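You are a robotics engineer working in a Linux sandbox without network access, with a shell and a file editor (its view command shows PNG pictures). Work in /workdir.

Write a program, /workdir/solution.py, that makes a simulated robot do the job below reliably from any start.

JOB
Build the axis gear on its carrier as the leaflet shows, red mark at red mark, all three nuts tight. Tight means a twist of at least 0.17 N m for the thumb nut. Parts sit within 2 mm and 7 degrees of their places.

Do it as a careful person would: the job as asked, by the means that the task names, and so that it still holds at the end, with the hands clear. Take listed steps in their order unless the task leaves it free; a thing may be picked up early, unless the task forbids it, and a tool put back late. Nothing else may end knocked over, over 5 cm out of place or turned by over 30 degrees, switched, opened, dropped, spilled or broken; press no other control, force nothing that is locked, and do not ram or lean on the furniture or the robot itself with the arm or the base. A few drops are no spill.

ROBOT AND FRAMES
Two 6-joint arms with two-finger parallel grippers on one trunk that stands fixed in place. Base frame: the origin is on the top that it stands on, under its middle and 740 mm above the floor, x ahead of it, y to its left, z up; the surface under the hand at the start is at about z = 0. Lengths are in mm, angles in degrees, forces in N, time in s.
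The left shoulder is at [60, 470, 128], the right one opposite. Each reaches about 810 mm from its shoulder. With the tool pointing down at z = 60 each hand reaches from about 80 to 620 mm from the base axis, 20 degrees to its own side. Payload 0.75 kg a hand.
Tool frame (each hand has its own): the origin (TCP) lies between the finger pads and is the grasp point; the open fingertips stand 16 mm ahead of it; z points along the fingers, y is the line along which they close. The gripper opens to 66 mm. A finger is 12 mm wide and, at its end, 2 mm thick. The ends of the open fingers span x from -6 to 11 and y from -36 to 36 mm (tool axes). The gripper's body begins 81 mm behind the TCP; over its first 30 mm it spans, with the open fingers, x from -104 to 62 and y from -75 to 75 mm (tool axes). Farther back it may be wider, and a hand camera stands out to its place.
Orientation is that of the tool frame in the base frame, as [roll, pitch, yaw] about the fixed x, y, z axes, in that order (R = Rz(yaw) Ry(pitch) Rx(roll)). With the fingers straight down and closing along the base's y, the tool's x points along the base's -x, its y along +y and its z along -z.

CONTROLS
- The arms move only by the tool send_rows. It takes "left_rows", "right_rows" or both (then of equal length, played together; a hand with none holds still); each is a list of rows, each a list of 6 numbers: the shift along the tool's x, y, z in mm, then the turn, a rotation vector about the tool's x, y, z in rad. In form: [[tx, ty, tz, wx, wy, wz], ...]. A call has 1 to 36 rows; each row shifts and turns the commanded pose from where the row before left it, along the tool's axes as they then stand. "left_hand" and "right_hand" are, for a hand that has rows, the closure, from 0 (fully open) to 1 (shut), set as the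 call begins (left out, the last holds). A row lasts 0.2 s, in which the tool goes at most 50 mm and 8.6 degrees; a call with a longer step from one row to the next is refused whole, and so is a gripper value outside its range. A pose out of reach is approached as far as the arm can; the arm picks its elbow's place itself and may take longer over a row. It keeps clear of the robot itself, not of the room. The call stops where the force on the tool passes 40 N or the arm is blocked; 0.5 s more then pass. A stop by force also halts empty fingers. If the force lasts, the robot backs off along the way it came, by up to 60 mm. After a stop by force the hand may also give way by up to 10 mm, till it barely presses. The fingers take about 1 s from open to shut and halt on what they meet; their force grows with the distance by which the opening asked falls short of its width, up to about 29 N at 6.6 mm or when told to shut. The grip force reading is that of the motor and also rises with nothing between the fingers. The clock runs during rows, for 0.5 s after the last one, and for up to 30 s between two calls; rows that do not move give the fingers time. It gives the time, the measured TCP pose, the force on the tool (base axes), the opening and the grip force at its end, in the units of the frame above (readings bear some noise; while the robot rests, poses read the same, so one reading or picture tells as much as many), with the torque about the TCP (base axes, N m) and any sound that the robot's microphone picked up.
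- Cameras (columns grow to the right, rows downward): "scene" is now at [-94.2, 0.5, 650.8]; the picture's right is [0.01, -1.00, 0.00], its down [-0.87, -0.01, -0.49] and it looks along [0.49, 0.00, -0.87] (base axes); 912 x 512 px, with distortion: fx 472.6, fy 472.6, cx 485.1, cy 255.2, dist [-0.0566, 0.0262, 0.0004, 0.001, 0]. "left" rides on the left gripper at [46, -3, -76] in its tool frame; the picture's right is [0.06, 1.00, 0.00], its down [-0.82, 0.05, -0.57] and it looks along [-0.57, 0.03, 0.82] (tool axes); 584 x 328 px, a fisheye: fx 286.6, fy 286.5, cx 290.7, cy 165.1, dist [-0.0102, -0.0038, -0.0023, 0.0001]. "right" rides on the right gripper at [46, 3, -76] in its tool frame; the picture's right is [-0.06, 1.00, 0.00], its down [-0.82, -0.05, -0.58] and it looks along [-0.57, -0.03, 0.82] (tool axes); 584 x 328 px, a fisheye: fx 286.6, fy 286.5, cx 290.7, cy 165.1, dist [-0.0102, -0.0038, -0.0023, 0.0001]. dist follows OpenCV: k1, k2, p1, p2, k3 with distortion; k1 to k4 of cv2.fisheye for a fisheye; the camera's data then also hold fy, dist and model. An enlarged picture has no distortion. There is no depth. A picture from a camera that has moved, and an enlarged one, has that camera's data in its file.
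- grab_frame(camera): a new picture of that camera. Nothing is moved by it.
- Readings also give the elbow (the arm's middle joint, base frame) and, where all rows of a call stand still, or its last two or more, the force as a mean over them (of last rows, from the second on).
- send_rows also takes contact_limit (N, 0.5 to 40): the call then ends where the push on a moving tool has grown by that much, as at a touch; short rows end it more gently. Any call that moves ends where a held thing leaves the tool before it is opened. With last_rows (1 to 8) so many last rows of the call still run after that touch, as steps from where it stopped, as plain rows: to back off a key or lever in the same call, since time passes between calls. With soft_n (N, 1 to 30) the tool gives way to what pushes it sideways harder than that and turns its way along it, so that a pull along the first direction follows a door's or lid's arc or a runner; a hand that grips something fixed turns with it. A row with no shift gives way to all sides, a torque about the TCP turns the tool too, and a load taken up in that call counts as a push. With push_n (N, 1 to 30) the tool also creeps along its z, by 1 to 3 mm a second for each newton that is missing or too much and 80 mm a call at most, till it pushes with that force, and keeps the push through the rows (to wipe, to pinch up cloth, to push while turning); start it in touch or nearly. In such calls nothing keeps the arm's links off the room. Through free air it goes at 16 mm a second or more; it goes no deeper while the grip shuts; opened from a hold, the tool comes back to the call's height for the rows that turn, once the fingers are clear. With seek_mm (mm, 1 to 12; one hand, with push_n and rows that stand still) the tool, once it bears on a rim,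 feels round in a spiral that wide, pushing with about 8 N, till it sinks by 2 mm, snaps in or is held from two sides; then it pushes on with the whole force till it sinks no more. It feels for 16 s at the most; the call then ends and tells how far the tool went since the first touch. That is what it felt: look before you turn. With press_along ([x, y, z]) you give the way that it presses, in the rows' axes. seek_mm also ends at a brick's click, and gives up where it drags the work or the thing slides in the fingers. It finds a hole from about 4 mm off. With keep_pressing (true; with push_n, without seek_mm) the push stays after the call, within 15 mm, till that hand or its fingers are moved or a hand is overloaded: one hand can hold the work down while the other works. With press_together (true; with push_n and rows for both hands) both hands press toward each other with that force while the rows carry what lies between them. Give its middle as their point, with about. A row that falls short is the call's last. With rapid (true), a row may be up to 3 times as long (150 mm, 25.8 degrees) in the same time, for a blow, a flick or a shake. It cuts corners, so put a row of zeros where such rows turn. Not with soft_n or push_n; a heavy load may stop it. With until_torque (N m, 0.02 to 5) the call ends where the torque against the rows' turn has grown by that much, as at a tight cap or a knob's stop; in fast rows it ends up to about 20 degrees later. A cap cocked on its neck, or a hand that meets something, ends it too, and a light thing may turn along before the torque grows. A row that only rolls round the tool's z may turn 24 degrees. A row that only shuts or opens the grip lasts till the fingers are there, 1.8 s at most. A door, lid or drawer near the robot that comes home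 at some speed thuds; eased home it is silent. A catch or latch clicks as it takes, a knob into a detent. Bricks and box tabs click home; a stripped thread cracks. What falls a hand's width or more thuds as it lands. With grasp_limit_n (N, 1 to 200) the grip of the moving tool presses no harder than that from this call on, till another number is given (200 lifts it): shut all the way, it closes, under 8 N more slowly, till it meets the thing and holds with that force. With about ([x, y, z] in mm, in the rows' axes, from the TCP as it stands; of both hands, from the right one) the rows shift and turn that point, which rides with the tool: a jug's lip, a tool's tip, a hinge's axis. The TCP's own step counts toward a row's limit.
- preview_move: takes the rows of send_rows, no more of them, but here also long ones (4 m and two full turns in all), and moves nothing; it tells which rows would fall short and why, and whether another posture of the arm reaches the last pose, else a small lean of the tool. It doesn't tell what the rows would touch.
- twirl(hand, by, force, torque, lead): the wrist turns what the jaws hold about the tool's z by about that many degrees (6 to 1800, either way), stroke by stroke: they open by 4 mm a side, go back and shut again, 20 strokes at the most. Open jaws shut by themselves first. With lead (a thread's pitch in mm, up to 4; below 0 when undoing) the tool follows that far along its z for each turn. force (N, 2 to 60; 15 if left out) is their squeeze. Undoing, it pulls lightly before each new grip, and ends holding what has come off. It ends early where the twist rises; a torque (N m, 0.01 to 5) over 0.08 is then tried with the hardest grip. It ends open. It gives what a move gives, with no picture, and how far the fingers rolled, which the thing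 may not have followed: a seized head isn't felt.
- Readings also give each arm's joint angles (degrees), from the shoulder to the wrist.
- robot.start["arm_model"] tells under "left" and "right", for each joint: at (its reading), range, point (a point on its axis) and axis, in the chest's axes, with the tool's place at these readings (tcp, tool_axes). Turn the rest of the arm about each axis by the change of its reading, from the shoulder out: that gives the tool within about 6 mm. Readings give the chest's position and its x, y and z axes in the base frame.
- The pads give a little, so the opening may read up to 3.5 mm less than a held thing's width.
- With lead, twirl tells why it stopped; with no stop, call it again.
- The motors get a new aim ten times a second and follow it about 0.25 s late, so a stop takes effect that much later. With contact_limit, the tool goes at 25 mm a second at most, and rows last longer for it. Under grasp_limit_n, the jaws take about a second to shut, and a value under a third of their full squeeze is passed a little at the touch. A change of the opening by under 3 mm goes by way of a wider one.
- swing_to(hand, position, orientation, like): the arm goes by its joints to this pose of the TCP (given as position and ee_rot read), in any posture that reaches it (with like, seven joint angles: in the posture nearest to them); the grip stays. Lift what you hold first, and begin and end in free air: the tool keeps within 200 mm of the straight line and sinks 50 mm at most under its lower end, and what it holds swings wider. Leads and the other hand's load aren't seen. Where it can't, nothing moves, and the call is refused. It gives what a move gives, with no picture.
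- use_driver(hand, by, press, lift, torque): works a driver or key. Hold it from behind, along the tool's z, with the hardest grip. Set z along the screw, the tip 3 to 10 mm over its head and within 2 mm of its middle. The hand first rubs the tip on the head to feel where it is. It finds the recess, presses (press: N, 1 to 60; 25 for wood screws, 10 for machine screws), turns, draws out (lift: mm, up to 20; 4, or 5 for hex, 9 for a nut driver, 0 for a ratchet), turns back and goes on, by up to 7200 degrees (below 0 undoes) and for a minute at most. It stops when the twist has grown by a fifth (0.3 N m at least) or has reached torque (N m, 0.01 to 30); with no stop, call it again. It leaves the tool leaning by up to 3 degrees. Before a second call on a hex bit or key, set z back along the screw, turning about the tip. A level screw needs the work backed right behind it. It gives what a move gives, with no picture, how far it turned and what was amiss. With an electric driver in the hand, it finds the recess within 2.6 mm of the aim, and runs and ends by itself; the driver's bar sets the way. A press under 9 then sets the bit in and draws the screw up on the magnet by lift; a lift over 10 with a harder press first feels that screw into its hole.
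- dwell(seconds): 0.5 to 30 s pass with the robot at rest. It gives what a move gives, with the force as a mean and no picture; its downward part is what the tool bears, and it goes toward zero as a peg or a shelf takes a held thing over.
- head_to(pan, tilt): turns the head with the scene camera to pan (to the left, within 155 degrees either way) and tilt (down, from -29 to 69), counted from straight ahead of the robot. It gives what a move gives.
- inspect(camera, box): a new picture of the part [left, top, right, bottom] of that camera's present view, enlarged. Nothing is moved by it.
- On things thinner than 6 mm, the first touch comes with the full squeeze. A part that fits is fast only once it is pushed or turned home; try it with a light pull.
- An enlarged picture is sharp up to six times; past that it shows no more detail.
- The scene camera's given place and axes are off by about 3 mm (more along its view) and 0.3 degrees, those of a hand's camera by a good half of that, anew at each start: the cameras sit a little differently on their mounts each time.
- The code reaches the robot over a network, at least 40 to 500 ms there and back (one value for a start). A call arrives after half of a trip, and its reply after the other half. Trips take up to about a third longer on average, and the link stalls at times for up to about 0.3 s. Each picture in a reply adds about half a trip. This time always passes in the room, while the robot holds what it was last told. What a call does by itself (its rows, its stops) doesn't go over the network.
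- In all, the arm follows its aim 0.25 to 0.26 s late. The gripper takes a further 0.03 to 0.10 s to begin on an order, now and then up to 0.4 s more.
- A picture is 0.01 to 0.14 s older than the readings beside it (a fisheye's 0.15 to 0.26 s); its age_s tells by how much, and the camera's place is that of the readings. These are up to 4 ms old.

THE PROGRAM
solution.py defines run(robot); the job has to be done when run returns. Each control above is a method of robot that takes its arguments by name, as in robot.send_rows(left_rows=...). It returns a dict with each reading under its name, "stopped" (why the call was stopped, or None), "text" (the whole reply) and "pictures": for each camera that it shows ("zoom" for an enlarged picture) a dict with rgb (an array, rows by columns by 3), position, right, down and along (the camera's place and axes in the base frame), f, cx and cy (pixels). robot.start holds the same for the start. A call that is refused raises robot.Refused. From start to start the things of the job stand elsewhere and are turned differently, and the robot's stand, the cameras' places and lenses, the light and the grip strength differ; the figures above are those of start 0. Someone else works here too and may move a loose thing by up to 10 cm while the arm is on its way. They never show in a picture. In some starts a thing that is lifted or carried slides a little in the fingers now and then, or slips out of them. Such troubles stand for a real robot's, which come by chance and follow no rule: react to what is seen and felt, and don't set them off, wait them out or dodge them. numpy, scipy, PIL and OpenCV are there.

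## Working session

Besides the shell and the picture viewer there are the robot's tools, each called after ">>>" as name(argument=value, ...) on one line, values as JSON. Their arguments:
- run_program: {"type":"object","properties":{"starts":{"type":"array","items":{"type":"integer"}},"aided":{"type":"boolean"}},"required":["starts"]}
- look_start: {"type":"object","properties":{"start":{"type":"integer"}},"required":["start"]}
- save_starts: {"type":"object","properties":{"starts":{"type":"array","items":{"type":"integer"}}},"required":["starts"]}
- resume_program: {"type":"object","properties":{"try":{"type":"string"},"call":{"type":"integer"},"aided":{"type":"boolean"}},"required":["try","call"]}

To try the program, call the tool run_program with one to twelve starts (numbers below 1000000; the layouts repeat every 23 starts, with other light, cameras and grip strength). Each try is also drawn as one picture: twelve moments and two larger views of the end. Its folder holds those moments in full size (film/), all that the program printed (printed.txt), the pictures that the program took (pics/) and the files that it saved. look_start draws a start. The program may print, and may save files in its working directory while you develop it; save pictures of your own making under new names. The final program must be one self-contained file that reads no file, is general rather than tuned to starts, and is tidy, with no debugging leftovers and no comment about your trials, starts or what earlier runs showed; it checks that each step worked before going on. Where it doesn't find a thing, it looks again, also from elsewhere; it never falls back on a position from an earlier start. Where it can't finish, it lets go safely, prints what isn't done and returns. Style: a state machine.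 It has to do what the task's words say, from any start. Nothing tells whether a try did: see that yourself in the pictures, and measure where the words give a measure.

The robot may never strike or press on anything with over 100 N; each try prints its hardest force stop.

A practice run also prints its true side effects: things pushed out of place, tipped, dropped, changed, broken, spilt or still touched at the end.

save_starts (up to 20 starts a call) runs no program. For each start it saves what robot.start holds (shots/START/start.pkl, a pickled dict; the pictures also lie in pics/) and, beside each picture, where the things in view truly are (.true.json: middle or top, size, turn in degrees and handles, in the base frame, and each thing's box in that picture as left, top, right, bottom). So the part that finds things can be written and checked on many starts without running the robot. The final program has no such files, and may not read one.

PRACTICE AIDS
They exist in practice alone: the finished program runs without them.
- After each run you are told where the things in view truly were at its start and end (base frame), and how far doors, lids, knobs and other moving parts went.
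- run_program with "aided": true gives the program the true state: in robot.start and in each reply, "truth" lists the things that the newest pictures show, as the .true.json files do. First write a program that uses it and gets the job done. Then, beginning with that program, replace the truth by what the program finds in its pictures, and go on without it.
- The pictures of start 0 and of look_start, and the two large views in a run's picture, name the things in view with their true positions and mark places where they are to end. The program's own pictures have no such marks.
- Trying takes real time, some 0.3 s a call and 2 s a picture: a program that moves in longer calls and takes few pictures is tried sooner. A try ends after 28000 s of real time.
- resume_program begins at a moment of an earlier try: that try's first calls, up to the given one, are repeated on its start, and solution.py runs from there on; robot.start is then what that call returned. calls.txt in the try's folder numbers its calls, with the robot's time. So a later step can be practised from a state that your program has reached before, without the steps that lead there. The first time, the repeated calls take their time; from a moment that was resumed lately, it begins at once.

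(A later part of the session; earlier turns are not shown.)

```bash
cd /workdir; cut -c1-200 runs/004_start4/printed.txt | head -62; ls runs/004_start4/pics
```

```text
/workdir/runs/004_start4 True
right cmd [ 265. -100.  200.] err [ 0.8 -3.3 -3.2] [-1.1 -0.3 -0. ] None 3.4 [61.1, 12.6, 0.0, 79.6, -0.8, 88.6, 61.0] [-2.1, -5.8, -3.0] [] 2.9
t: 3.4
left_position: [317.9, 356.9, 312.1]
left_ee_rot: [179.5, -0.9, 179.9]
left_contact_force: [1.0, -0.6, 0.6]
left_torque: [0.0, 0.07, -0.01]
left_grip_width: 65.6
left_grip_force: 0.1
left_joint angles: [23.7, -12.1, 0.0, 87.0, -0.1, 106.1, 23.6]
left_elbow: [56.3, 468.6, 432.6]
right_position: [265.8, -103.3, 196.8]
right_ee_rot: [-178.9, 0.3, 180.0]
right_contact_force: [-2.1, -5.8, -3.0]
right_torque: [0.04, 0.02, 0.07]
right_grip_width: 66.2
right_grip_force: 0.0
right_joint angles: [61.1, 12.6, 0.0, 79.6, -0.8, 88.6, 61.0]
right_elbow: [121.1, -359.5, 407.7]
right joints allow a turn about the tool's z of: [110.0, -230.0]
chest position: [0.1, 0.1, 128.0]
chest axes: [[1.0, 0.0, 0.0], [0.0, 1.0, 0.0], [0.0, 0.0, 1.0]]
head pan, tilt: [7.9, 64.2]
dict_keys(['stopped', 'text', 't', 'left_position', 'left_ee_rot', 'left_contact_force', 'left_torque', 'left_grip_width', 'left_grip_force', 'left_joint angles', 'left_elbow', 'right_position', 'righ
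right cmd [265.  65. 150.] err [  5.2 -15.9  -2.9] [-1.4 -0.4 -0. ] None 5.3 [68.3, 54.9, 0.0, 16.5, -0.9, 109.7, 67.9] [-2.2, -5.0, -0.9] [] 1.1
right cmd [265.  65. 150.] err [  5.9 -14.6   0.5] [-0.8 -0.7 -0. ] None 6.2 [68.3, 54.9, 0.0, 15.8, -0.9, 109.7, 68.0] [1.0, 0.7, 1.2] [] 1.4
right cmd [265.  65. 150.] err [  5.8 -14.6   0.2] [-0.8 -0.7 -0. ] None 7.0 [68.3, 55.0, 0.0, 15.9, -0.9, 109.7, 68.0] [0.8, -0.4, 2.1] [] 0.5
right cmd [265.  65. 150.] err [  5.7 -14.6   0. ] [-0.9 -0.6 -0. ] None 7.9 [68.3, 55.0, 0.0, 15.9, -0.9, 109.7, 68.0] [0.3, -0.2, 2.3] [] 0.5
right cmd [266.  65. 150.] err [  4.6 -15.1  -2.4] [-1.3 -0.5 -0. ] None 8.8 [68.3, 55.7, 0.0, 15.0, -0.9, 110.4, 68.0] [-1.6, -5.5, 0.3] [] 0.5
right cmd [267.  65. 150.] err [  3.4 -15.   -1.9] [-1.2 -0.5 -0.1] None 9.7 [68.3, 56.1, 0.0, 14.1, -0.9, 110.8, 68.0] [-1.9, -4.4, 0.3] [] 0.5
right cmd [268.  65. 150.] err [  2.4 -15.   -2.1] [-1.3 -0.5 -0.1] None 10.6 [68.3, 56.2, 0.0, 13.9, -0.9, 111.0, 68.0] [-0.9, -4.9, 1.2] [] 0.5
right cmd [269.  65. 150.] err [  1.5 -14.7  -2.4] [-1.3 -0.5 -0.1] None 11.4 [68.3, 56.5, 0.0, 13.5, -0.9, 111.1, 68.0] [-1.4, -3.5, 1.0] [] 1.4
right cmd [270.  65. 150.] err [  0.6 -14.7  -2.3] [-1.3 -0.5 -0.1] None 12.3 [68.3, 56.5, 0.0, 13.4, -0.9, 111.2, 68.0] [-1.3, -3.1, 1.2] [] 0.5
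right cmd [271.  65. 150.] err [ -0.1 -14.7  -3.2] [-1.3 -0.6 -0.1] None 13.2 [68.3, 56.7, 0.0, 13.1, -1.0, 111.2, 68.0] [-1.6, -2.6, 0.9] [] 0.5
right cmd [272.  65. 150.] err [ -1.  -14.7  -3.1] [-1.3 -0.6 -0.1] None 14.1 [68.3, 56.7, 0.0, 13.0, -1.0, 111.2, 68.0] [-1.0, -2.0, 1.0] [] 0.5
right cmd [273.  65. 150.] err [ -1.6 -13.5 -12.8] [-1.9 -0.3 -0.1] None 14.9 [68.3, 57.9, 0.0, 12.6, -1.0, 111.1, 67.9] [0.2, 3.0, -1.4] [] 0.5
right cmd [272.  65. 150.] err [ -0.4 -13.  -15.5] [-2.  -0.3 -0. ] None 15.8 [68.3, 57.1, 0.0, 14.8, -1.0, 109.8, 67.9] [2.7, 6.4, -1.0] [] 0.5
right cmd [271.  65. 150.] err [  0.6 -13.  -15.6] [-2.  -0.3 -0. ] None 16.7 [68.3, 56.9, 0.0, 15.2, -1.0, 109.6, 67.9] [2.2, 6.6, -1.4] [] 1.4
right cmd [270.  65. 150.] err [  1.5 -13.4 -15.4] [-2.  -0.3 -0. ] None 17.6 [68.3, 56.1, 0.0, 16.7, -1.0, 108.9, 67.9] [3.9, 8.5, -0.1] [] 0.5
right cmd [269.  65. 150.] err [  2.3 -14.6 -14.8] [-2.  -0.3 -0. ] None 18.4 [68.3, 54.4, 0.0, 20.0, -1.0, 107.3, 67.9] [5.0, 10.9, 1.0] [] 0.5
right cmd [268.  65. 150.] err [  3.3 -14.8 -14.7] [-2.  -0.3 -0. ] None 19.3 [68.3, 54.4, 0.0, 20.1, -1.0, 107.3, 67.9] [4.3, 11.1, 0.7] [] 0.9
right cmd [267.  65. 150.] err [  3.9 -15.3 -15. ] [-2.  -0.3 -0. ] None 20.2 [68.3, 53.7, 0.0, 21.4, -1.0, 106.6, 68.0] [5.1, 12.1, 1.4] [] 0.9
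right cmd [266.  65. 150.] err [  4.9 -15.3 -14.8] [-2.  -0.3 -0.1] None 21.1 [68.3, 53.8, 0.0, 21.2, -1.0, 106.8, 68.0] [2.5, 5.2, -1.3] [] 0.8
right cmd [265.  65. 150.] err [  4.6 -15.2 -15.3] [-1.9 -0.3 -0.2] None 21.9 [68.4, 53.0, 0.0, 22.9, -1.0, 105.8, 68.3] [5.8, 13.4, 2.0] [] 1.5
right cmd [265.  66. 150.] err [  4.4 -16.1  -7.3] [-1.5 -0.5 -0.2] None 22.8 [68.4, 53.6, 0.0, 20.1, -1.0, 107.5, 68.3] [-1.4, -6.9, -3.1] [] 0.6
right cmd [265.  67. 150.] err [  4.4 -16.4  -5.6] [-1.3 -0.6 -0.2] None 23.7 [68.5, 53.7, 0.0, 19.6, -1.0, 107.7, 68.3] [-3.3, -8.6, -2.1] [] 0.5
right cmd [265.  68. 150.] err [  3.4 -16.1  -2.7] [-1.  -0.7 -0.2] None 24.6 [68.6, 55.1, 0.0, 16.2, -1.0, 109.4, 68.4] [-2.8, -6.7, 0.3] [] 0.5
right cmd [265.  69. 150.] err [  3.3 -17.1  -2.6] [-1.  -0.7 -0.2] None 25.4 [68.6, 55.2, 0.0, 16.0, -1.0, 109.5, 68.4] [-2.2, -6.0, 0.0] [] 0.5
right cmd [265.  70. 150.] err [  3.3 -18.   -2.6] [-1.  -0.7 -0.2] None 26.3 [68.6, 55.2, 0.0, 16.0, -1.0, 109.5, 68.4] [-0.9, -5.0, -0.5] [] 0.5
right cmd [265.  71. 150.] err [  3.2 -18.9  -2.7] [-1.  -0.7 -0.2] None 27.2 [68.6, 55.2, 0.0, 16.0, -1.0, 109.5, 68.4] [-1.9, -4.5, -0.1] [] 1.4
right cmd [265.  72. 150.] err [  3.9 -18.8  -3.6] [-0.7 -0.8 -0.2] None 28.1 [68.6, 55.3, 0.0, 15.9, -1.0, 109.1, 68.4] [1.7, 2.2, 2.1] [] 0.5
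right cmd [265.  73. 150.] err [  3.8 -19.7  -3.8] [-0.8 -0.8 -0.2] None 28.9 [68.6, 55.3, 0.0, 16.0, -1.0, 109.1, 68.4] [1.2, 1.2, 1.4] [] 0.5
right cmd [265.  72. 150.] err [  3.5 -18.9  -6.7] [-1.1 -0.7 -0.2] None 29.8 [68.6, 55.3, 0.0, 16.6, -1.1, 108.8, 68.4] [1.9, 2.9, 0.5] [] 0.6
right cmd [265.  71. 150.] err [  3.5 -17.9  -6.9] [-1.1 -0.7 -0.1] None 30.7 [68.6, 55.3, 0.0, 16.7, -1.1, 108.8, 68.4] [2.4, 3.7, 0.9] [] 0.5
right cmd [265.  70. 150.] err [  3.4 -16.9  -6.9] [-1.1 -0.7 -0.1] None 31.6 [68.6, 55.3, 0.0, 16.7, -1.1, 108.8, 68.4] [2.0, 4.2, 0.5] [] 0.5
right cmd [265.  69. 150.] err [  2.9 -16.5 -15.7] [-1.9 -0.4 -0.1] None 32.5 [68.7, 54.9, 0.0, 19.3, -1.1, 107.5, 68.4] [4.4, 11.2, 0.6] [] 1.4
right cmd [265.  68. 150.] err [  2.8 -16.3 -15.7] [-2.  -0.4 -0.1] None 33.3 [68.7, 53.9, 0.0, 21.2, -1.0, 106.6, 68.4] [4.9, 12.2, 1.5] [] 0.5
right cmd [265.  67. 150.] err [  2.  -16.6 -15.4] [-1.9 -0.4 -0.1] None 34.2 [68.7, 52.5, 0.0, 23.9, -1.0, 105.3, 68.5] [4.9, 13.4, 1.5] [] 0.5
right cmd [265.  66. 150.] err [  1.6 -16.7 -15.9] [-2.  -0.4 -0.1] None 35.1 [68.7, 51.6, 0.0, 25.7, -1.0, 104.4, 68.5] [5.7, 13.5, 2.4] [] 0.5
right cmd [265.  65. 150.] err [  1.4 -16.5 -15.9] [-2.  -0.4 -0.1] None 35.9 [68.7, 51.1, 0.0, 26.6, -1.0, 104.0, 68.5] [5.3, 14.4, 3.3] [] 0.5
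right cmd [265.  65. 149.] err [  1.2 -17.  -15.4] [-1.9 -0.4 -0.1] None 36.8 [68.7, 50.7, 0.0, 27.6, -1.0, 103.5, 68.5] [6.3, 14.5, 2.9] [] 0.5
right cmd [265.  65. 148.] err [  1.  -17.6 -15.4] [-1.9 -0.4 -0.1] None 37.7 [68.7, 50.1, 0.0, 28.8, -1.0, 102.7, 68.5] [6.5, 14.4, 3.1] [] 1.3
000_left.json
000_left.png
000_right.json
000_right.png
000_scene.json
000_scene.png
063_right.json
063_right.png
064_scene.json
064_scene.png
065_zoom.json
065_zoom.png
```

```bash
cd /workdir/runs/004_start4/pics; python3 -c "
import cv2, numpy as np
a=cv2.imread('063_right.png'); b=cv2.imread('064_scene.png'); c=cv2.imread('065_zoom.png')
print(a.shape,b.shape,c.shape)
a=cv2.resize(a,(912,512)); c=cv2.resize(c,(912,512))
cv2.imwrite('/tmp/a.png',np.hstack([a,c]))
"; cat 063_right.json 065_zoom.json
```

```text
(328, 584, 3) (512, 912, 3) (584, 584, 3)
{"position": [219.0, 51.9, 210.2], "right": [0.0616, 0.9974, -0.0366], "down": [0.8135, -0.0289, 0.5808], "along": [0.5783, -0.0656, -0.8132], "f": 286.6, "cx": 290.7, "cy": 165.1, "fy": 286.5, "dist": [-0.0102, -0.0038, -0.0023, 0.0001], "model": "fisheye", "age_s": 0.236}{"position": [219.0, 51.9, 210.3], "right": [0.0616, 0.9975, -0.0362], "down": [0.8135, -0.0291, 0.581], "along": [0.5784, -0.0653, -0.8131], "f": 449.8, "cx": 288.6, "cy": 458.3, "age_s": 0.236}
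```

View /tmp/a.png

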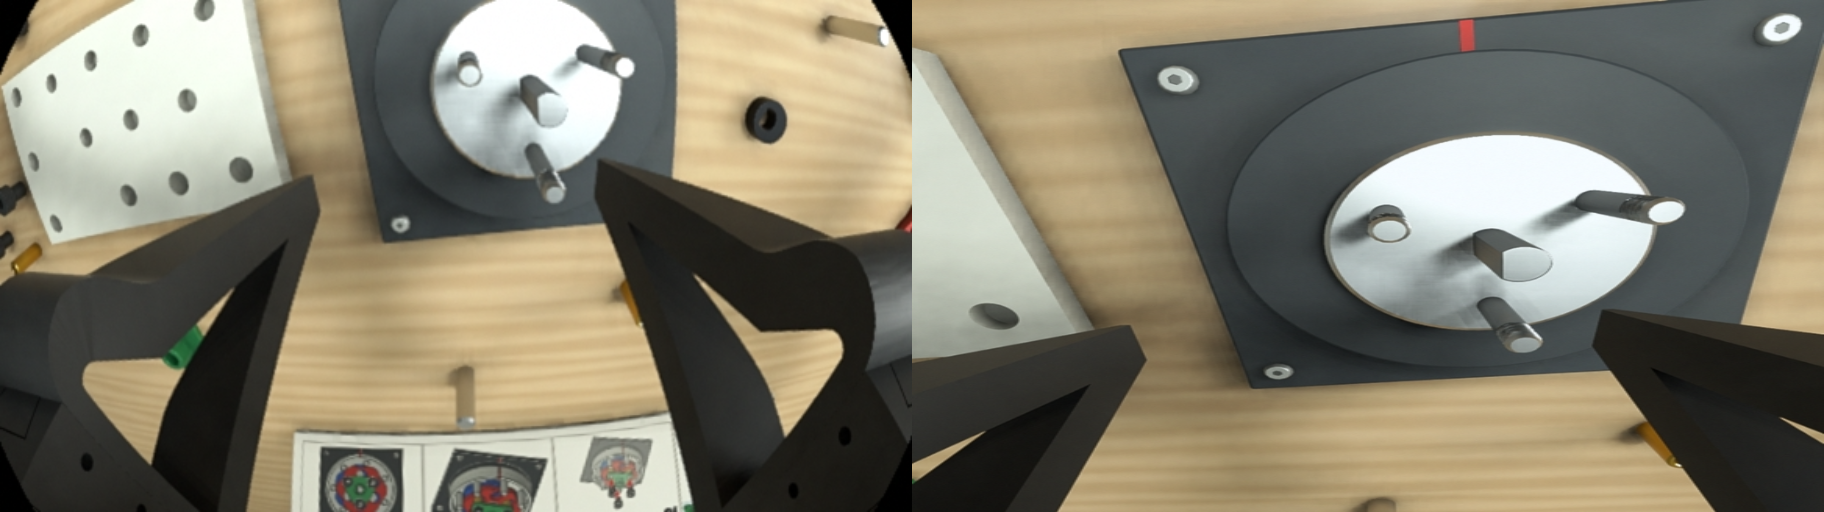

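```bash
cd /workdir; cat > dev/probe.py <<'EOF'
import numpy as np, cv2, pickle, time, os, sys
from scipy.spatial.transform import Rotation as Rot
def pose(r,h):
    T=np.eye(4); T[:3,:3]=Rot.from_euler('xyz',r[h+'_ee_rot'],degrees=True).as_matrix(); T[:3,3]=r[h+'_position']; return T
def mk(p,yaw=0,tilt=(0,0)):
    T=np.eye(4); T[:3,:3]=(Rot.from_rotvec(np.radians([tilt[0],tilt[1],0]))*Rot.from_euler('z',yaw,degrees=True)).as_matrix()@np.diag([-1,1,-1.]); T[:3,3]=p; return T
def rows(A,B,step=30,rs=6):
    rv=Rot.from_matrix(A[:3,:3].T@B[:3,:3]).as_rotvec(); d=B[:3,3]-A[:3,3]
    n=int(max(1,np.ceil(np.linalg.norm(d)/step),np.ceil(np.degrees(np.linalg.norm(rv))/rs)))
    out=[];R=A[:3,:3]
    for i in range(n):
        out.append([*map(float,R.T@d/n),*map(float,rv/n)]); R=R@Rot.from_rotvec(rv/n).as_matrix()
    return out
class P:
    def __init__(s,robot):
        s.robot=robot; s.cmd={h:pose(robot.start,h) for h in ('left','right')}; s.log=[dict(kind='start',r=robot.start)]; s.last=robot.start
    def go(s,h,T,hold=0,quiet=False,step=30,**k):
        r=s.robot.send_rows(**{h+'_rows':(rows(s.cmd[h],T,step)+[[0.]*6]*hold)[:36]},**k); s.cmd[h]=T; s.last=r
        M=pose(r,h)
        if not quiet: print(h,'cmd',T[:3,3].round(1),'err',(M[:3,3]-T[:3,3]).round(1),np.degrees(Rot.from_matrix(M[:3,:3]@T[:3,:3].T).as_rotvec()).round(1),r['stopped'],r['t'],r[h+'_joint angles'],r[h+'_contact_force'],r[h+'_grip_width'])
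        s.log.append(dict(kind='go',h=h,T=T,r=r)); return r
    def pic(s,cam,box=None,tag=''):
        r=s.robot.grab_frame(camera=cam) if box is None else s.robot.inspect(camera=cam,box=[float(b) for b in box])
        p=r['pictures'][cam if box is None else 'zoom']
        s.log.append(dict(kind='pic',cam=cam,box=box,pic=p,r=s.last,tag=tag,keys=list(r))); return p
    def zoom_at(s,X,half=60,tag=''):
        c=s.robot.start['pictures']['scene']; d=np.array(X)-c['position']; z=d@c['along']
        u=c['cx']+c['f']*(d@c['right'])/z; v=c['cy']+c['f']*(d@c['down'])/z; w=half*c['f']/z
        return s.pic('scene',[max(0,u-w*1.77),max(0,v-w),min(912,u+w*1.77),min(512,v+w)],tag)
    def save(s): pickle.dump(s.log,open('log.pkl','wb'))
EOF
cat > solution.py <<'EOF'
import sys; sys.path.insert(0,'/workdir/dev')
from probe import *
def run(robot):
    p=P(robot); rng=np.random.default_rng(1)
    park={'left':mk([250,420,260]),'right':mk([250,-420,260])}
    for h in park: p.go(h,park[h])
    p.pic('scene')
    B=np.array([290,-25,0.])
    p.zoom_at(B+[0,0,20],95,'base')
    for h in ('right','left'):
        sg=1 if h=='left' else -1
        for yaw in [0,-sg*45,-sg*90,-sg*135,-sg*90,-sg*45,0,sg*45,sg*80,sg*40,0]:
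            for j in range(2):
                d=np.array([np.cos(np.radians(yaw)),np.sin(np.radians(yaw)),0])
                off=rng.uniform(-25,25,3)*[1,1,0]+[0,sg*20,0]
                z=rng.uniform(110,190)
                tilt=rng.uniform(-12,12,2)*j
                p.go(h,mk(B+off-d*(z-60)*0.45+[0,0,z],yaw,tilt),hold=1)
                p.pic(h,tag='cal')
                if j==0 and yaw%90==0: p.zoom_at(pose(p.last,h)[:3,3],60,'tip_'+h)
        p.go(h,park[h])
    p.save()
EOF
```

```text
(no output)
```

>>> run_program(starts=[0])

```text
start 0: the program ran to its end; ended at 103 s after 104 calls; force stops 0; side effects: none; picture: runs/005_start0/film.png
truly, at the start (base frame, mm): pin ring middle [350.0, 157.0, 13.0], turned -92.0 degrees; gold cam middle [409.0, -5.0, 5.0], turned -87.0 degrees; blue disc middle [122.0, 256.0, 5.0], turned -166.0 degrees; black cam middle [471.0, 213.0, 5.0], turned 81.0 degrees; red disc middle [452.0, 343.0, 5.0], turned 131.0 degrees; ring pin middle [191.0, -48.0, 24.0], turned -143.0 degrees; ring pin middle [92.0, -285.0, 24.0], turned -79.0 degrees; ring pin middle [416.0, -45.0, 24.0], turned 2.0 degrees; ring pin middle [412.0, -426.0, 24.0], turned 140.0 degrees; ring pin middle [436.0, 48.0, 24.0], turned -29.0 degrees; ring pin middle [243.0, 87.0, 24.0], turned -102.0 degrees; ring pin middle [184.0, -89.0, 24.0], turned -43.0 degrees; roller sleeve middle [378.0, -181.0, 17.0], turned -111.0 degrees; roller sleeve middle [114.0, 67.0, 17.0], turned -53.0 degrees; roller sleeve middle [159.0, -362.0, 17.0], turned 165.0 degrees; carrier cover middle [451.0, -180.0, 11.0], turned -66.0 degrees
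truly, at the end (base frame, mm): pin ring middle [350.0, 157.0, 13.0], turned -92.0 degrees; gold cam middle [409.0, -5.0, 5.0], turned -87.0 degrees; blue disc middle [122.0, 256.0, 5.0], turned -166.0 degrees; black cam middle [471.0, 213.0, 5.0], turned 81.0 degrees; red disc middle [452.0, 343.0, 5.0], turned 131.0 degrees; ring pin middle [191.0, -48.0, 24.0], turned -143.0 degrees; ring pin middle [92.0, -285.0, 24.0], turned -79.0 degrees; ring pin middle [416.0, -45.0, 24.0], turned 2.0 degrees; ring pin middle [412.0, -426.0, 24.0], turned 140.0 degrees; ring pin middle [436.0, 48.0, 24.0], turned -29.0 degrees; ring pin middle [243.0, 87.0, 24.0], turned -102.0 degrees; ring pin middle [184.0, -89.0, 24.0], turned -43.0 degrees; roller sleeve middle [378.0, -181.0, 17.0], turned -111.0 degrees; roller sleeve middle [114.0, 67.0, 17.0], turned -53.0 degrees; roller sleeve middle [159.0, -362.0, 17.0], turned 165.0 degrees; carrier cover middle [451.0, -180.0, 11.0], turned -66.0 degrees
57.3, 29.9, 0.0, 65.3, 9.9, 88.4, -33.1] [-5.5, 7.5, -2.3] 66.0
left cmd [300.1  44.5 138.8] err [ 2.3 -0.2 -6.2] [0.4 0.4 0.5] None 70.4 [60.3, 28.1, 0.0, 68.1, 0.1, 84.4, -74.3] [5.7, -9.1, 1.6] 66.0
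left cmd [312.5  23.7 149.5] err [0.3 2.1 1.5] [ 0.   0.1 -0.1] None 72.0 [64.1, 39.9, 0.0, 45.1, -9.8, 102.8, -72.6] [-4.9, 11.9, -3.5] 66.0
left cmd [302.4  47.2 182.4] err [-1.8 -1.2 -7.7] [ 0.6  0.2 -0.7] None 74.7 [60.5, 27.2, 0.0, 61.5, -0.1, 92.0, -30.2] [6.3, -10.0, 1.6] 66.0
left cmd [315.   27.4 158.5] err [-2.1  1.  -0.4] [-0.2  0.1 -0.5] None 76.2 [60.5, 39.9, 0.0, 43.2, -0.8, 104.7, -30.2] [-6.4, 11.7, -3.9] 66.0
left cmd [255.9  35.3 145.7] err [ 2.2  0.1 -5.4] [ 0.6  0.2 -0.2] None 78.9 [65.5, 25.2, 0.0, 71.2, -0.1, 84.2, 20.3] [4.0, -9.3, 1.8] 66.0
left cmd [245.6   6.9 141. ] err [0.4 3.2 0.5] [ 0.1 -0.1 -0. ] None 80.2 [68.1, 35.4, 0.0, 54.4, -0.4, 97.8, 23.1] [-3.8, 10.5, -2.8] 66.0
left cmd [275.2   6.6 133. ] err [-2.4 -2.2 -7.7] [ 0.7  0.2 -0.7] None 82.8 [65.5, 33.5, 0.0, 60.4, -0.1, 86.9, 64.8] [4.6, -10.8, 1.9] 66.0
left cmd [218.4  18.1 171.9] err [ 2.7 -0.5 -7. ] [ 0.6 -0.1 -0. ] None 84.5 [69.6, 26.6, 0.0, 64.4, 2.0, 91.1, 69.5] [3.3, -6.5, 0.0] 66.0
left cmd [236.3 -51.1 155.6] err [ 1.7  2.1 -0.1] [ 0.1 -0.3 -0.2] None 87.1 [71.2, 45.0, 0.0, 33.9, -0.2, 101.1, 115.9] [-4.9, 13.2, -4.0] 66.0
left cmd [238.5 -38.7 167.4] err [ 1.1 -0.5 -8.6] [ 0.8  0.2 -0.2] None 88.5 [73.1, 33.5, 0.0, 54.5, -6.8, 85.0, 118.0] [4.1, -11.6, 2.7] 66.0
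left cmd [260.  -62.5 153. ] err [-5.3  3.5  2. ] [-0.  -1.4 -4.8] None 90.6 [70.3, 54.9, 0.0, 15.0, -1.4, 109.5, 144.9] [-2.0, 4.7, -0.6] 66.0
left cmd [303.5 -42.3 177.6] err [-46.7 -14.4 -23.2] [-9.4 10.1 -4.6] None 91.6 [70.2, 55.7, 0.0, 13.7, -2.0, 110.6, 144.9] [-2.8, 2.9, -0.3] 66.0
left cmd [237.1 -40.3 158. ] err [-43.1 -12.4 -21.1] [-8.6  9.9 -3.6] None 94.2 [71.1, 35.3, 0.0, 56.0, 12.4, 84.1, 106.6] [3.9, -12.4, 1.6] 66.0
left cmd [244.2 -54.6 162.1] err [-46.   -9.5 -10.3] [-9.7  9.8 -4.2] None 95.5 [75.2, 36.4, 0.0, 50.7, 0.8, 85.4, 111.7] [-3.4, 10.2, -3.4] 66.0
left cmd [250.1   4.3 140.9] err [-49.2 -17.6 -29.6] [-9.   9.7 -4.2] None 97.9 [68.8, 27.8, 0.0, 73.7, 13.0, 74.4, 61.5] [3.2, -10.0, 1.2] 66.0
left cmd [221.5  -9.3 180.8] err [-39.7  -6.6 -21.7] [-9.3  9.6 -4.4] None 99.6 [75.0, 19.3, 0.0, 78.1, 2.6, 68.7, 71.2] [1.9, -8.2, 0.0] 66.0
left cmd [250. 420. 260.] err [  1.2  -4.4 -98.2] [-11.1   9.1  -4.1] None 103.4 [4.4, -23.9, 0.0, 127.6, 11.5, 85.1, -1.7] [0.7, -1.5, 3.1] 66.0
```

```bash
cd /workdir; cat > dev/view.py <<'EOF'
import numpy as np, cv2, pickle
def load(run): 
    import glob
    return pickle.load(open(glob.glob(f'/workdir/runs/{run:03d}_*/log.pkl')[0],'rb'))
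def sheet(ims,cols=2,w=None,out='/tmp/a.png',rgb=True):
    ims=[im[:,:,::-1] if rgb else im for im in ims]
    if w: ims=[cv2.resize(im,(w,int(im.shape[0]*w/im.shape[1])),interpolation=cv2.INTER_AREA if w<im.shape[1] else cv2.INTER_CUBIC) for im in ims]
    W=max(i.shape[1] for i in ims); R=[]
    for j in range(0,len(ims),cols):
        row=ims[j:j+cols]; H=max(i.shape[0] for i in row); o=np.zeros((H,W*cols,3),np.uint8)
        for k,i in enumerate(row): o[:i.shape[0],k*W:k*W+i.shape[1]]=i
        R.append(o)
    cv2.imwrite(out,np.vstack(R))
EOF
cd dev; python3 -c "
from view import *
L=load(5); P=[l for l in L if l['kind']=='pic']
print(P[0]['keys'])
sheet([p['pic']['rgb'] for p in P if p['tag'] in('base','tip_right')][:4],2)
sheet([p['pic']['rgb'] for p in P if p['tag']=='cal'][:12],3,out='/tmp/b.png')
"
```

```text
['stopped', 'text', 'taken', 'pictures']
```

View /tmp/a.png

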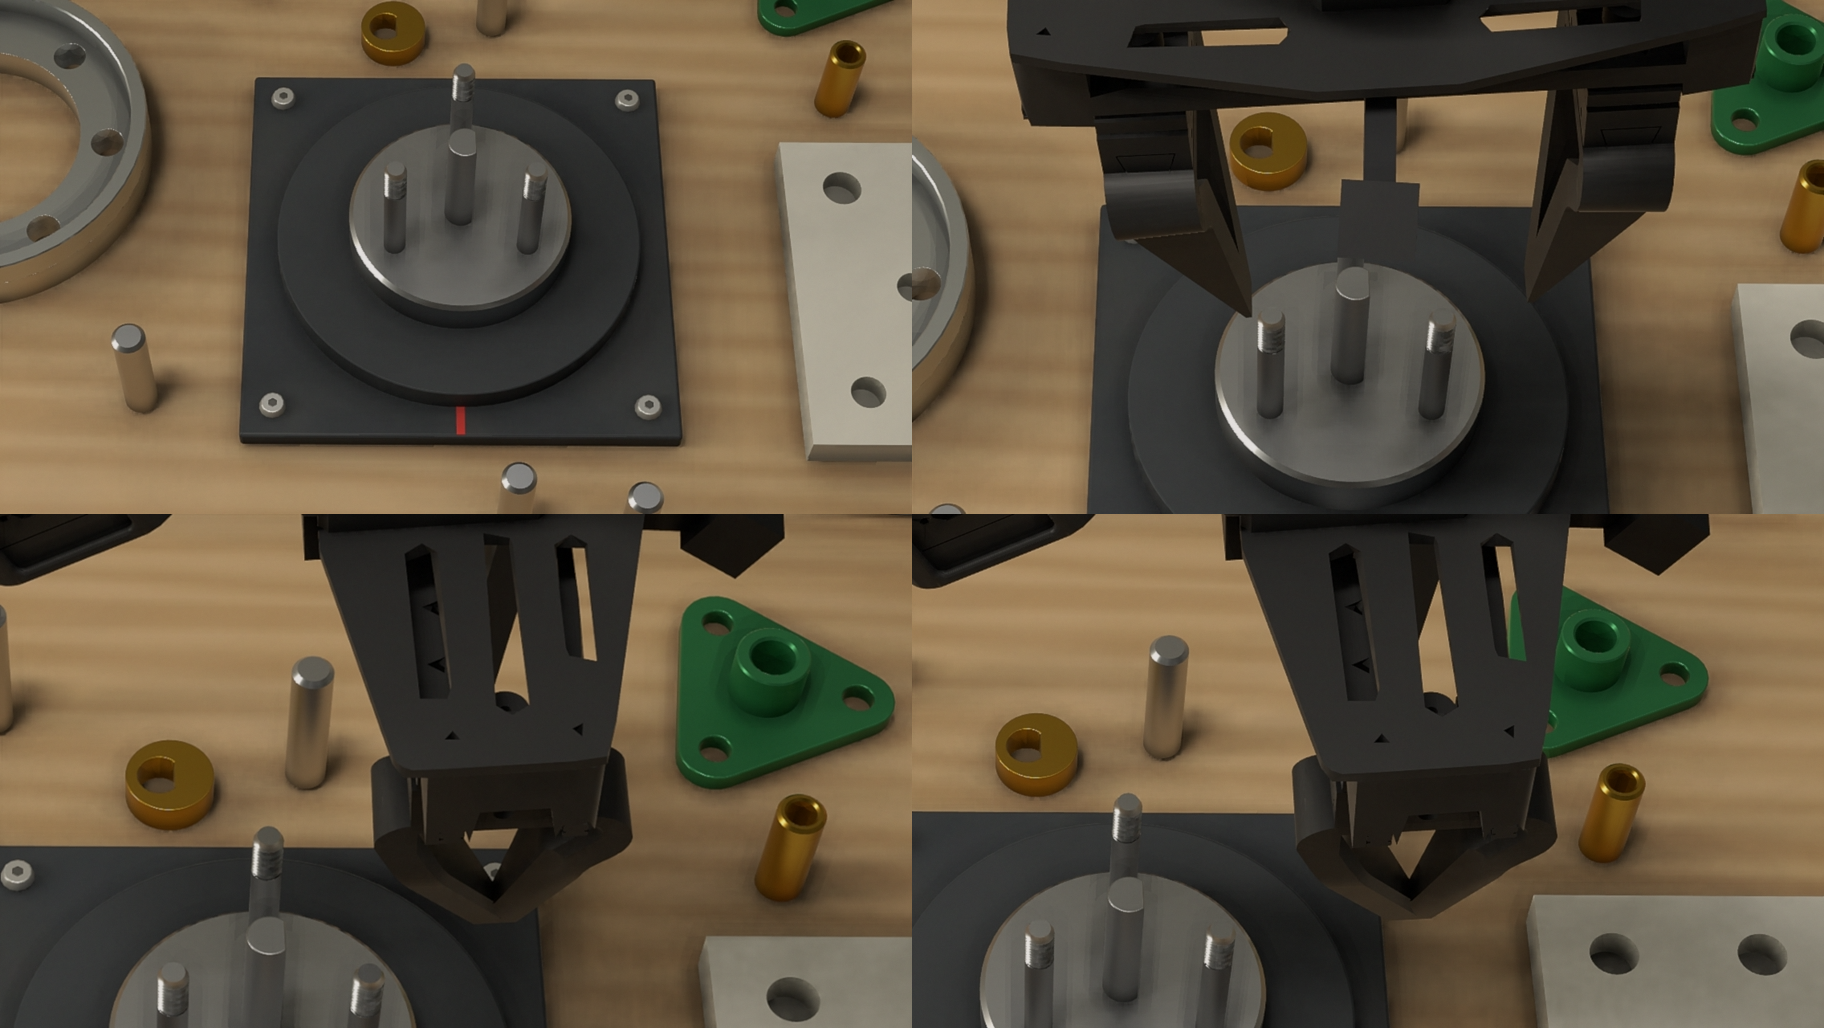

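View /tmp/b.png

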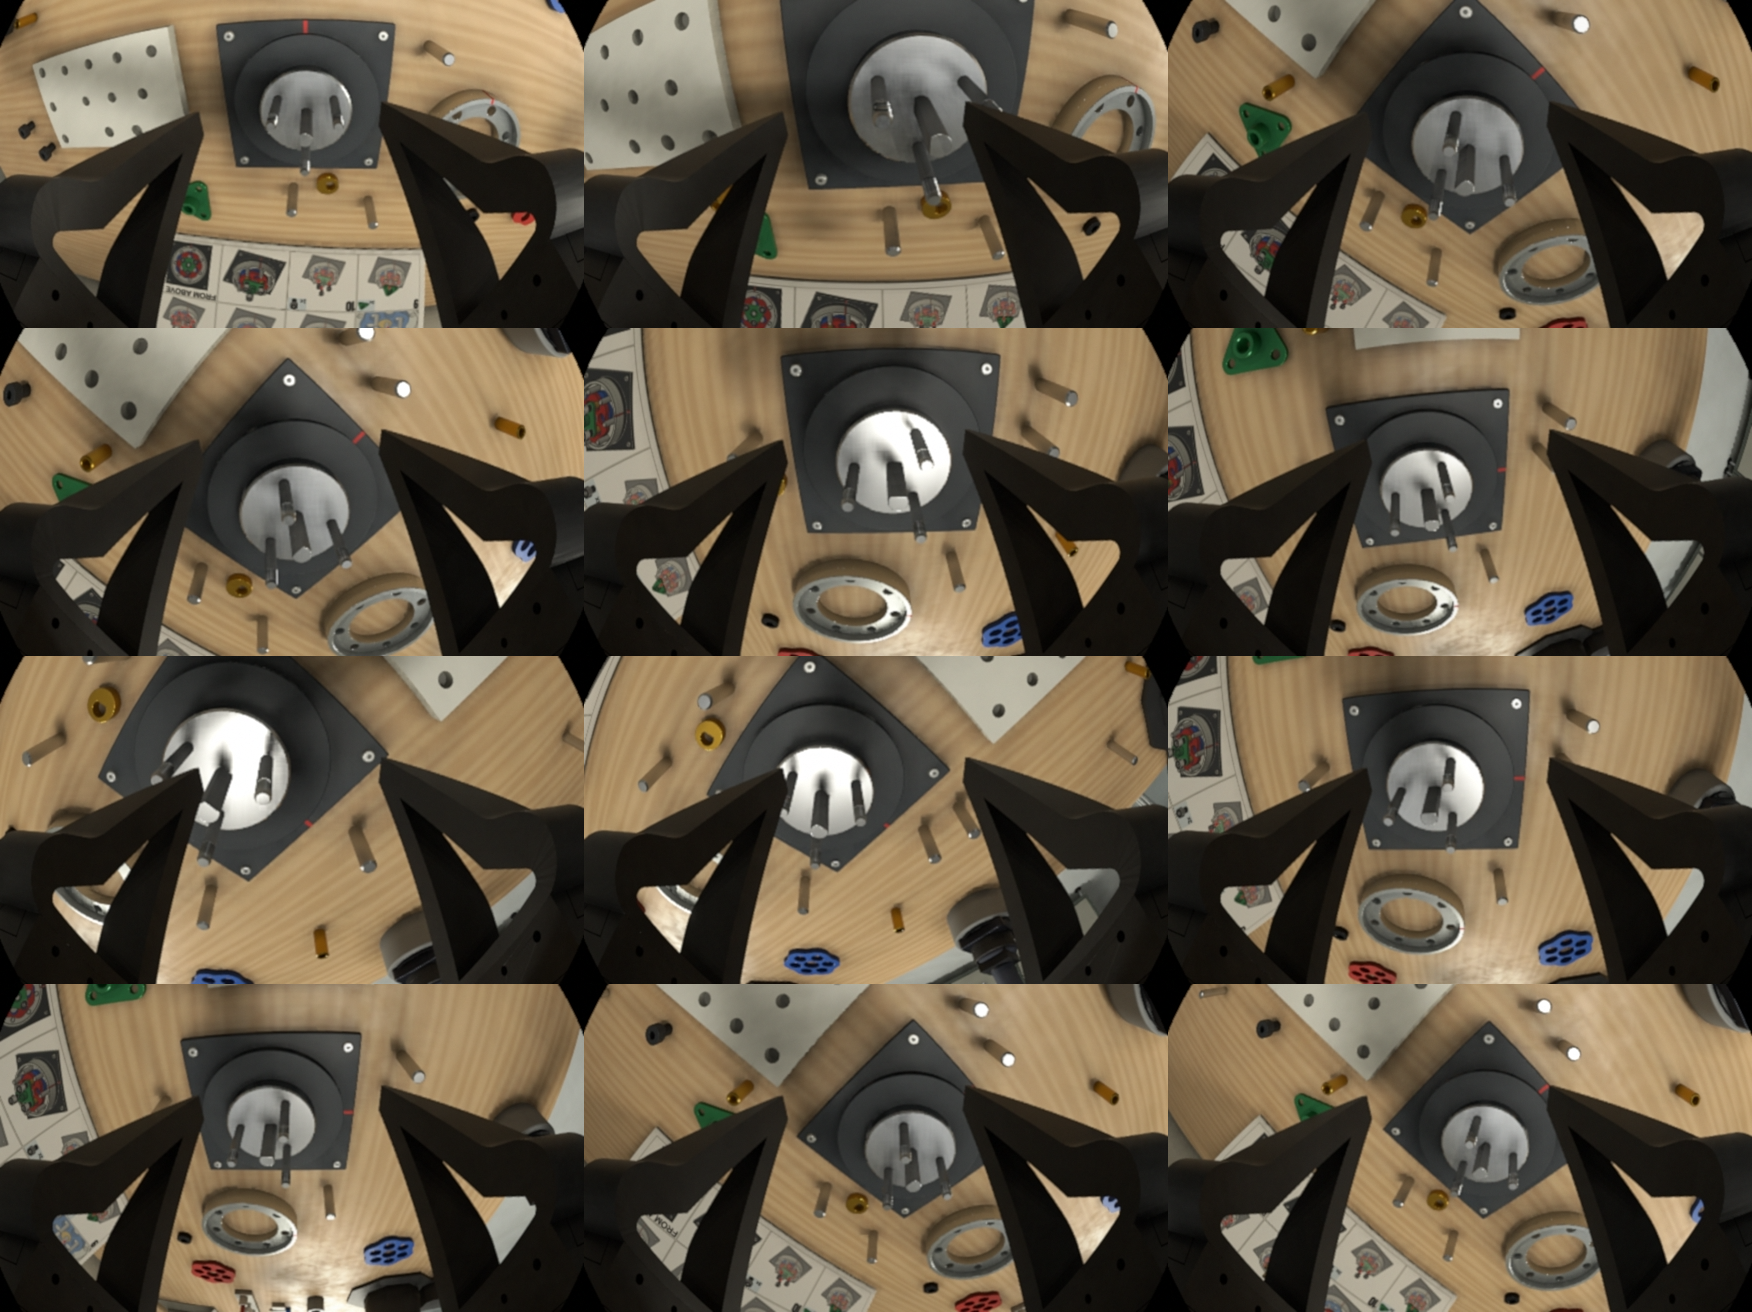

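```bash
cd /workdir/dev; python3 -c "
from view import *
L=load(5); P=[l for l in L if l['kind']=='pic']
p=P[1]['pic']
def bp(u,v,z):
    d=p['along']+p['right']*(u-p['cx'])/p['f']+p['down']*(v-p['cy'])/p['f']; return p['position']+d*(z-p['position'][2])/d[2]
def bpx(u,v,x):
    d=p['along']+p['right']*(u-p['cx'])/p['f']+p['down']*(v-p['cy'])/p['f']; return p['position']+d*(x-p['position'][0])/d[0]
for n,u,v,z in [('c',256,78,6),('c',655,80,6),('c',240,435,6),('c',682,438,6),('cb',241,442,0),('scr',283,96,9),('scr',627,98,9),('scr',272,402,9),('scr',649,404,9),('disc',278,241,12),('disc',639,241,12),('disc',459,397,12),('boss',350,216,28),('boss',572,216,28),('boss',460,125,28),('boss',460,312,28),('stud',394,243,28),('stud',529,243,28),('shaft',459,213,28),('mark',461,407,6),('mark',461,434,6)]:
    print(n,bp(u,v,z).round(1))
print(bpx(396,171,275),bpx(536,171,275),bpx(463,142,290),bpx(464,72,320))
im=p['rgb'][50:330,330:600]
sheet([im],1,w=1080)
"
```

```text
c [381.9  53.4   6. ]
c [ 382.3 -106.3    6. ]
c [222.8  53.1   6. ]
c [ 223.  -106.5    6. ]
cb [223.   53.1   0. ]
scr [371.   42.1   9. ]
scr [371.2 -94.2   9. ]
scr [234.8  41.8   9. ]
scr [235.1 -95.    9. ]
disc [301.6  41.7  12. ]
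disc [302.8 -94.7  12. ]
disc [235.8 -26.   12. ]
boss [302.8  14.3  28. ]
boss [303.5 -68.1  28. ]
boss [344.2 -27.   28. ]
boss [262.1 -26.1  28. ]
stud [291.2  -2.1  28. ]
stud [291.6 -51.8  28. ]
shaft [304.5 -26.2  28. ]
mark [234.9 -26.9   6. ]
mark [223.9 -26.8   6. ]
[275.          -2.32482167  99.65115314] [275.         -48.86970885 100.24179791] [290.         -24.97757928  95.12735429] [320.         -25.7315789   94.17306825]
```

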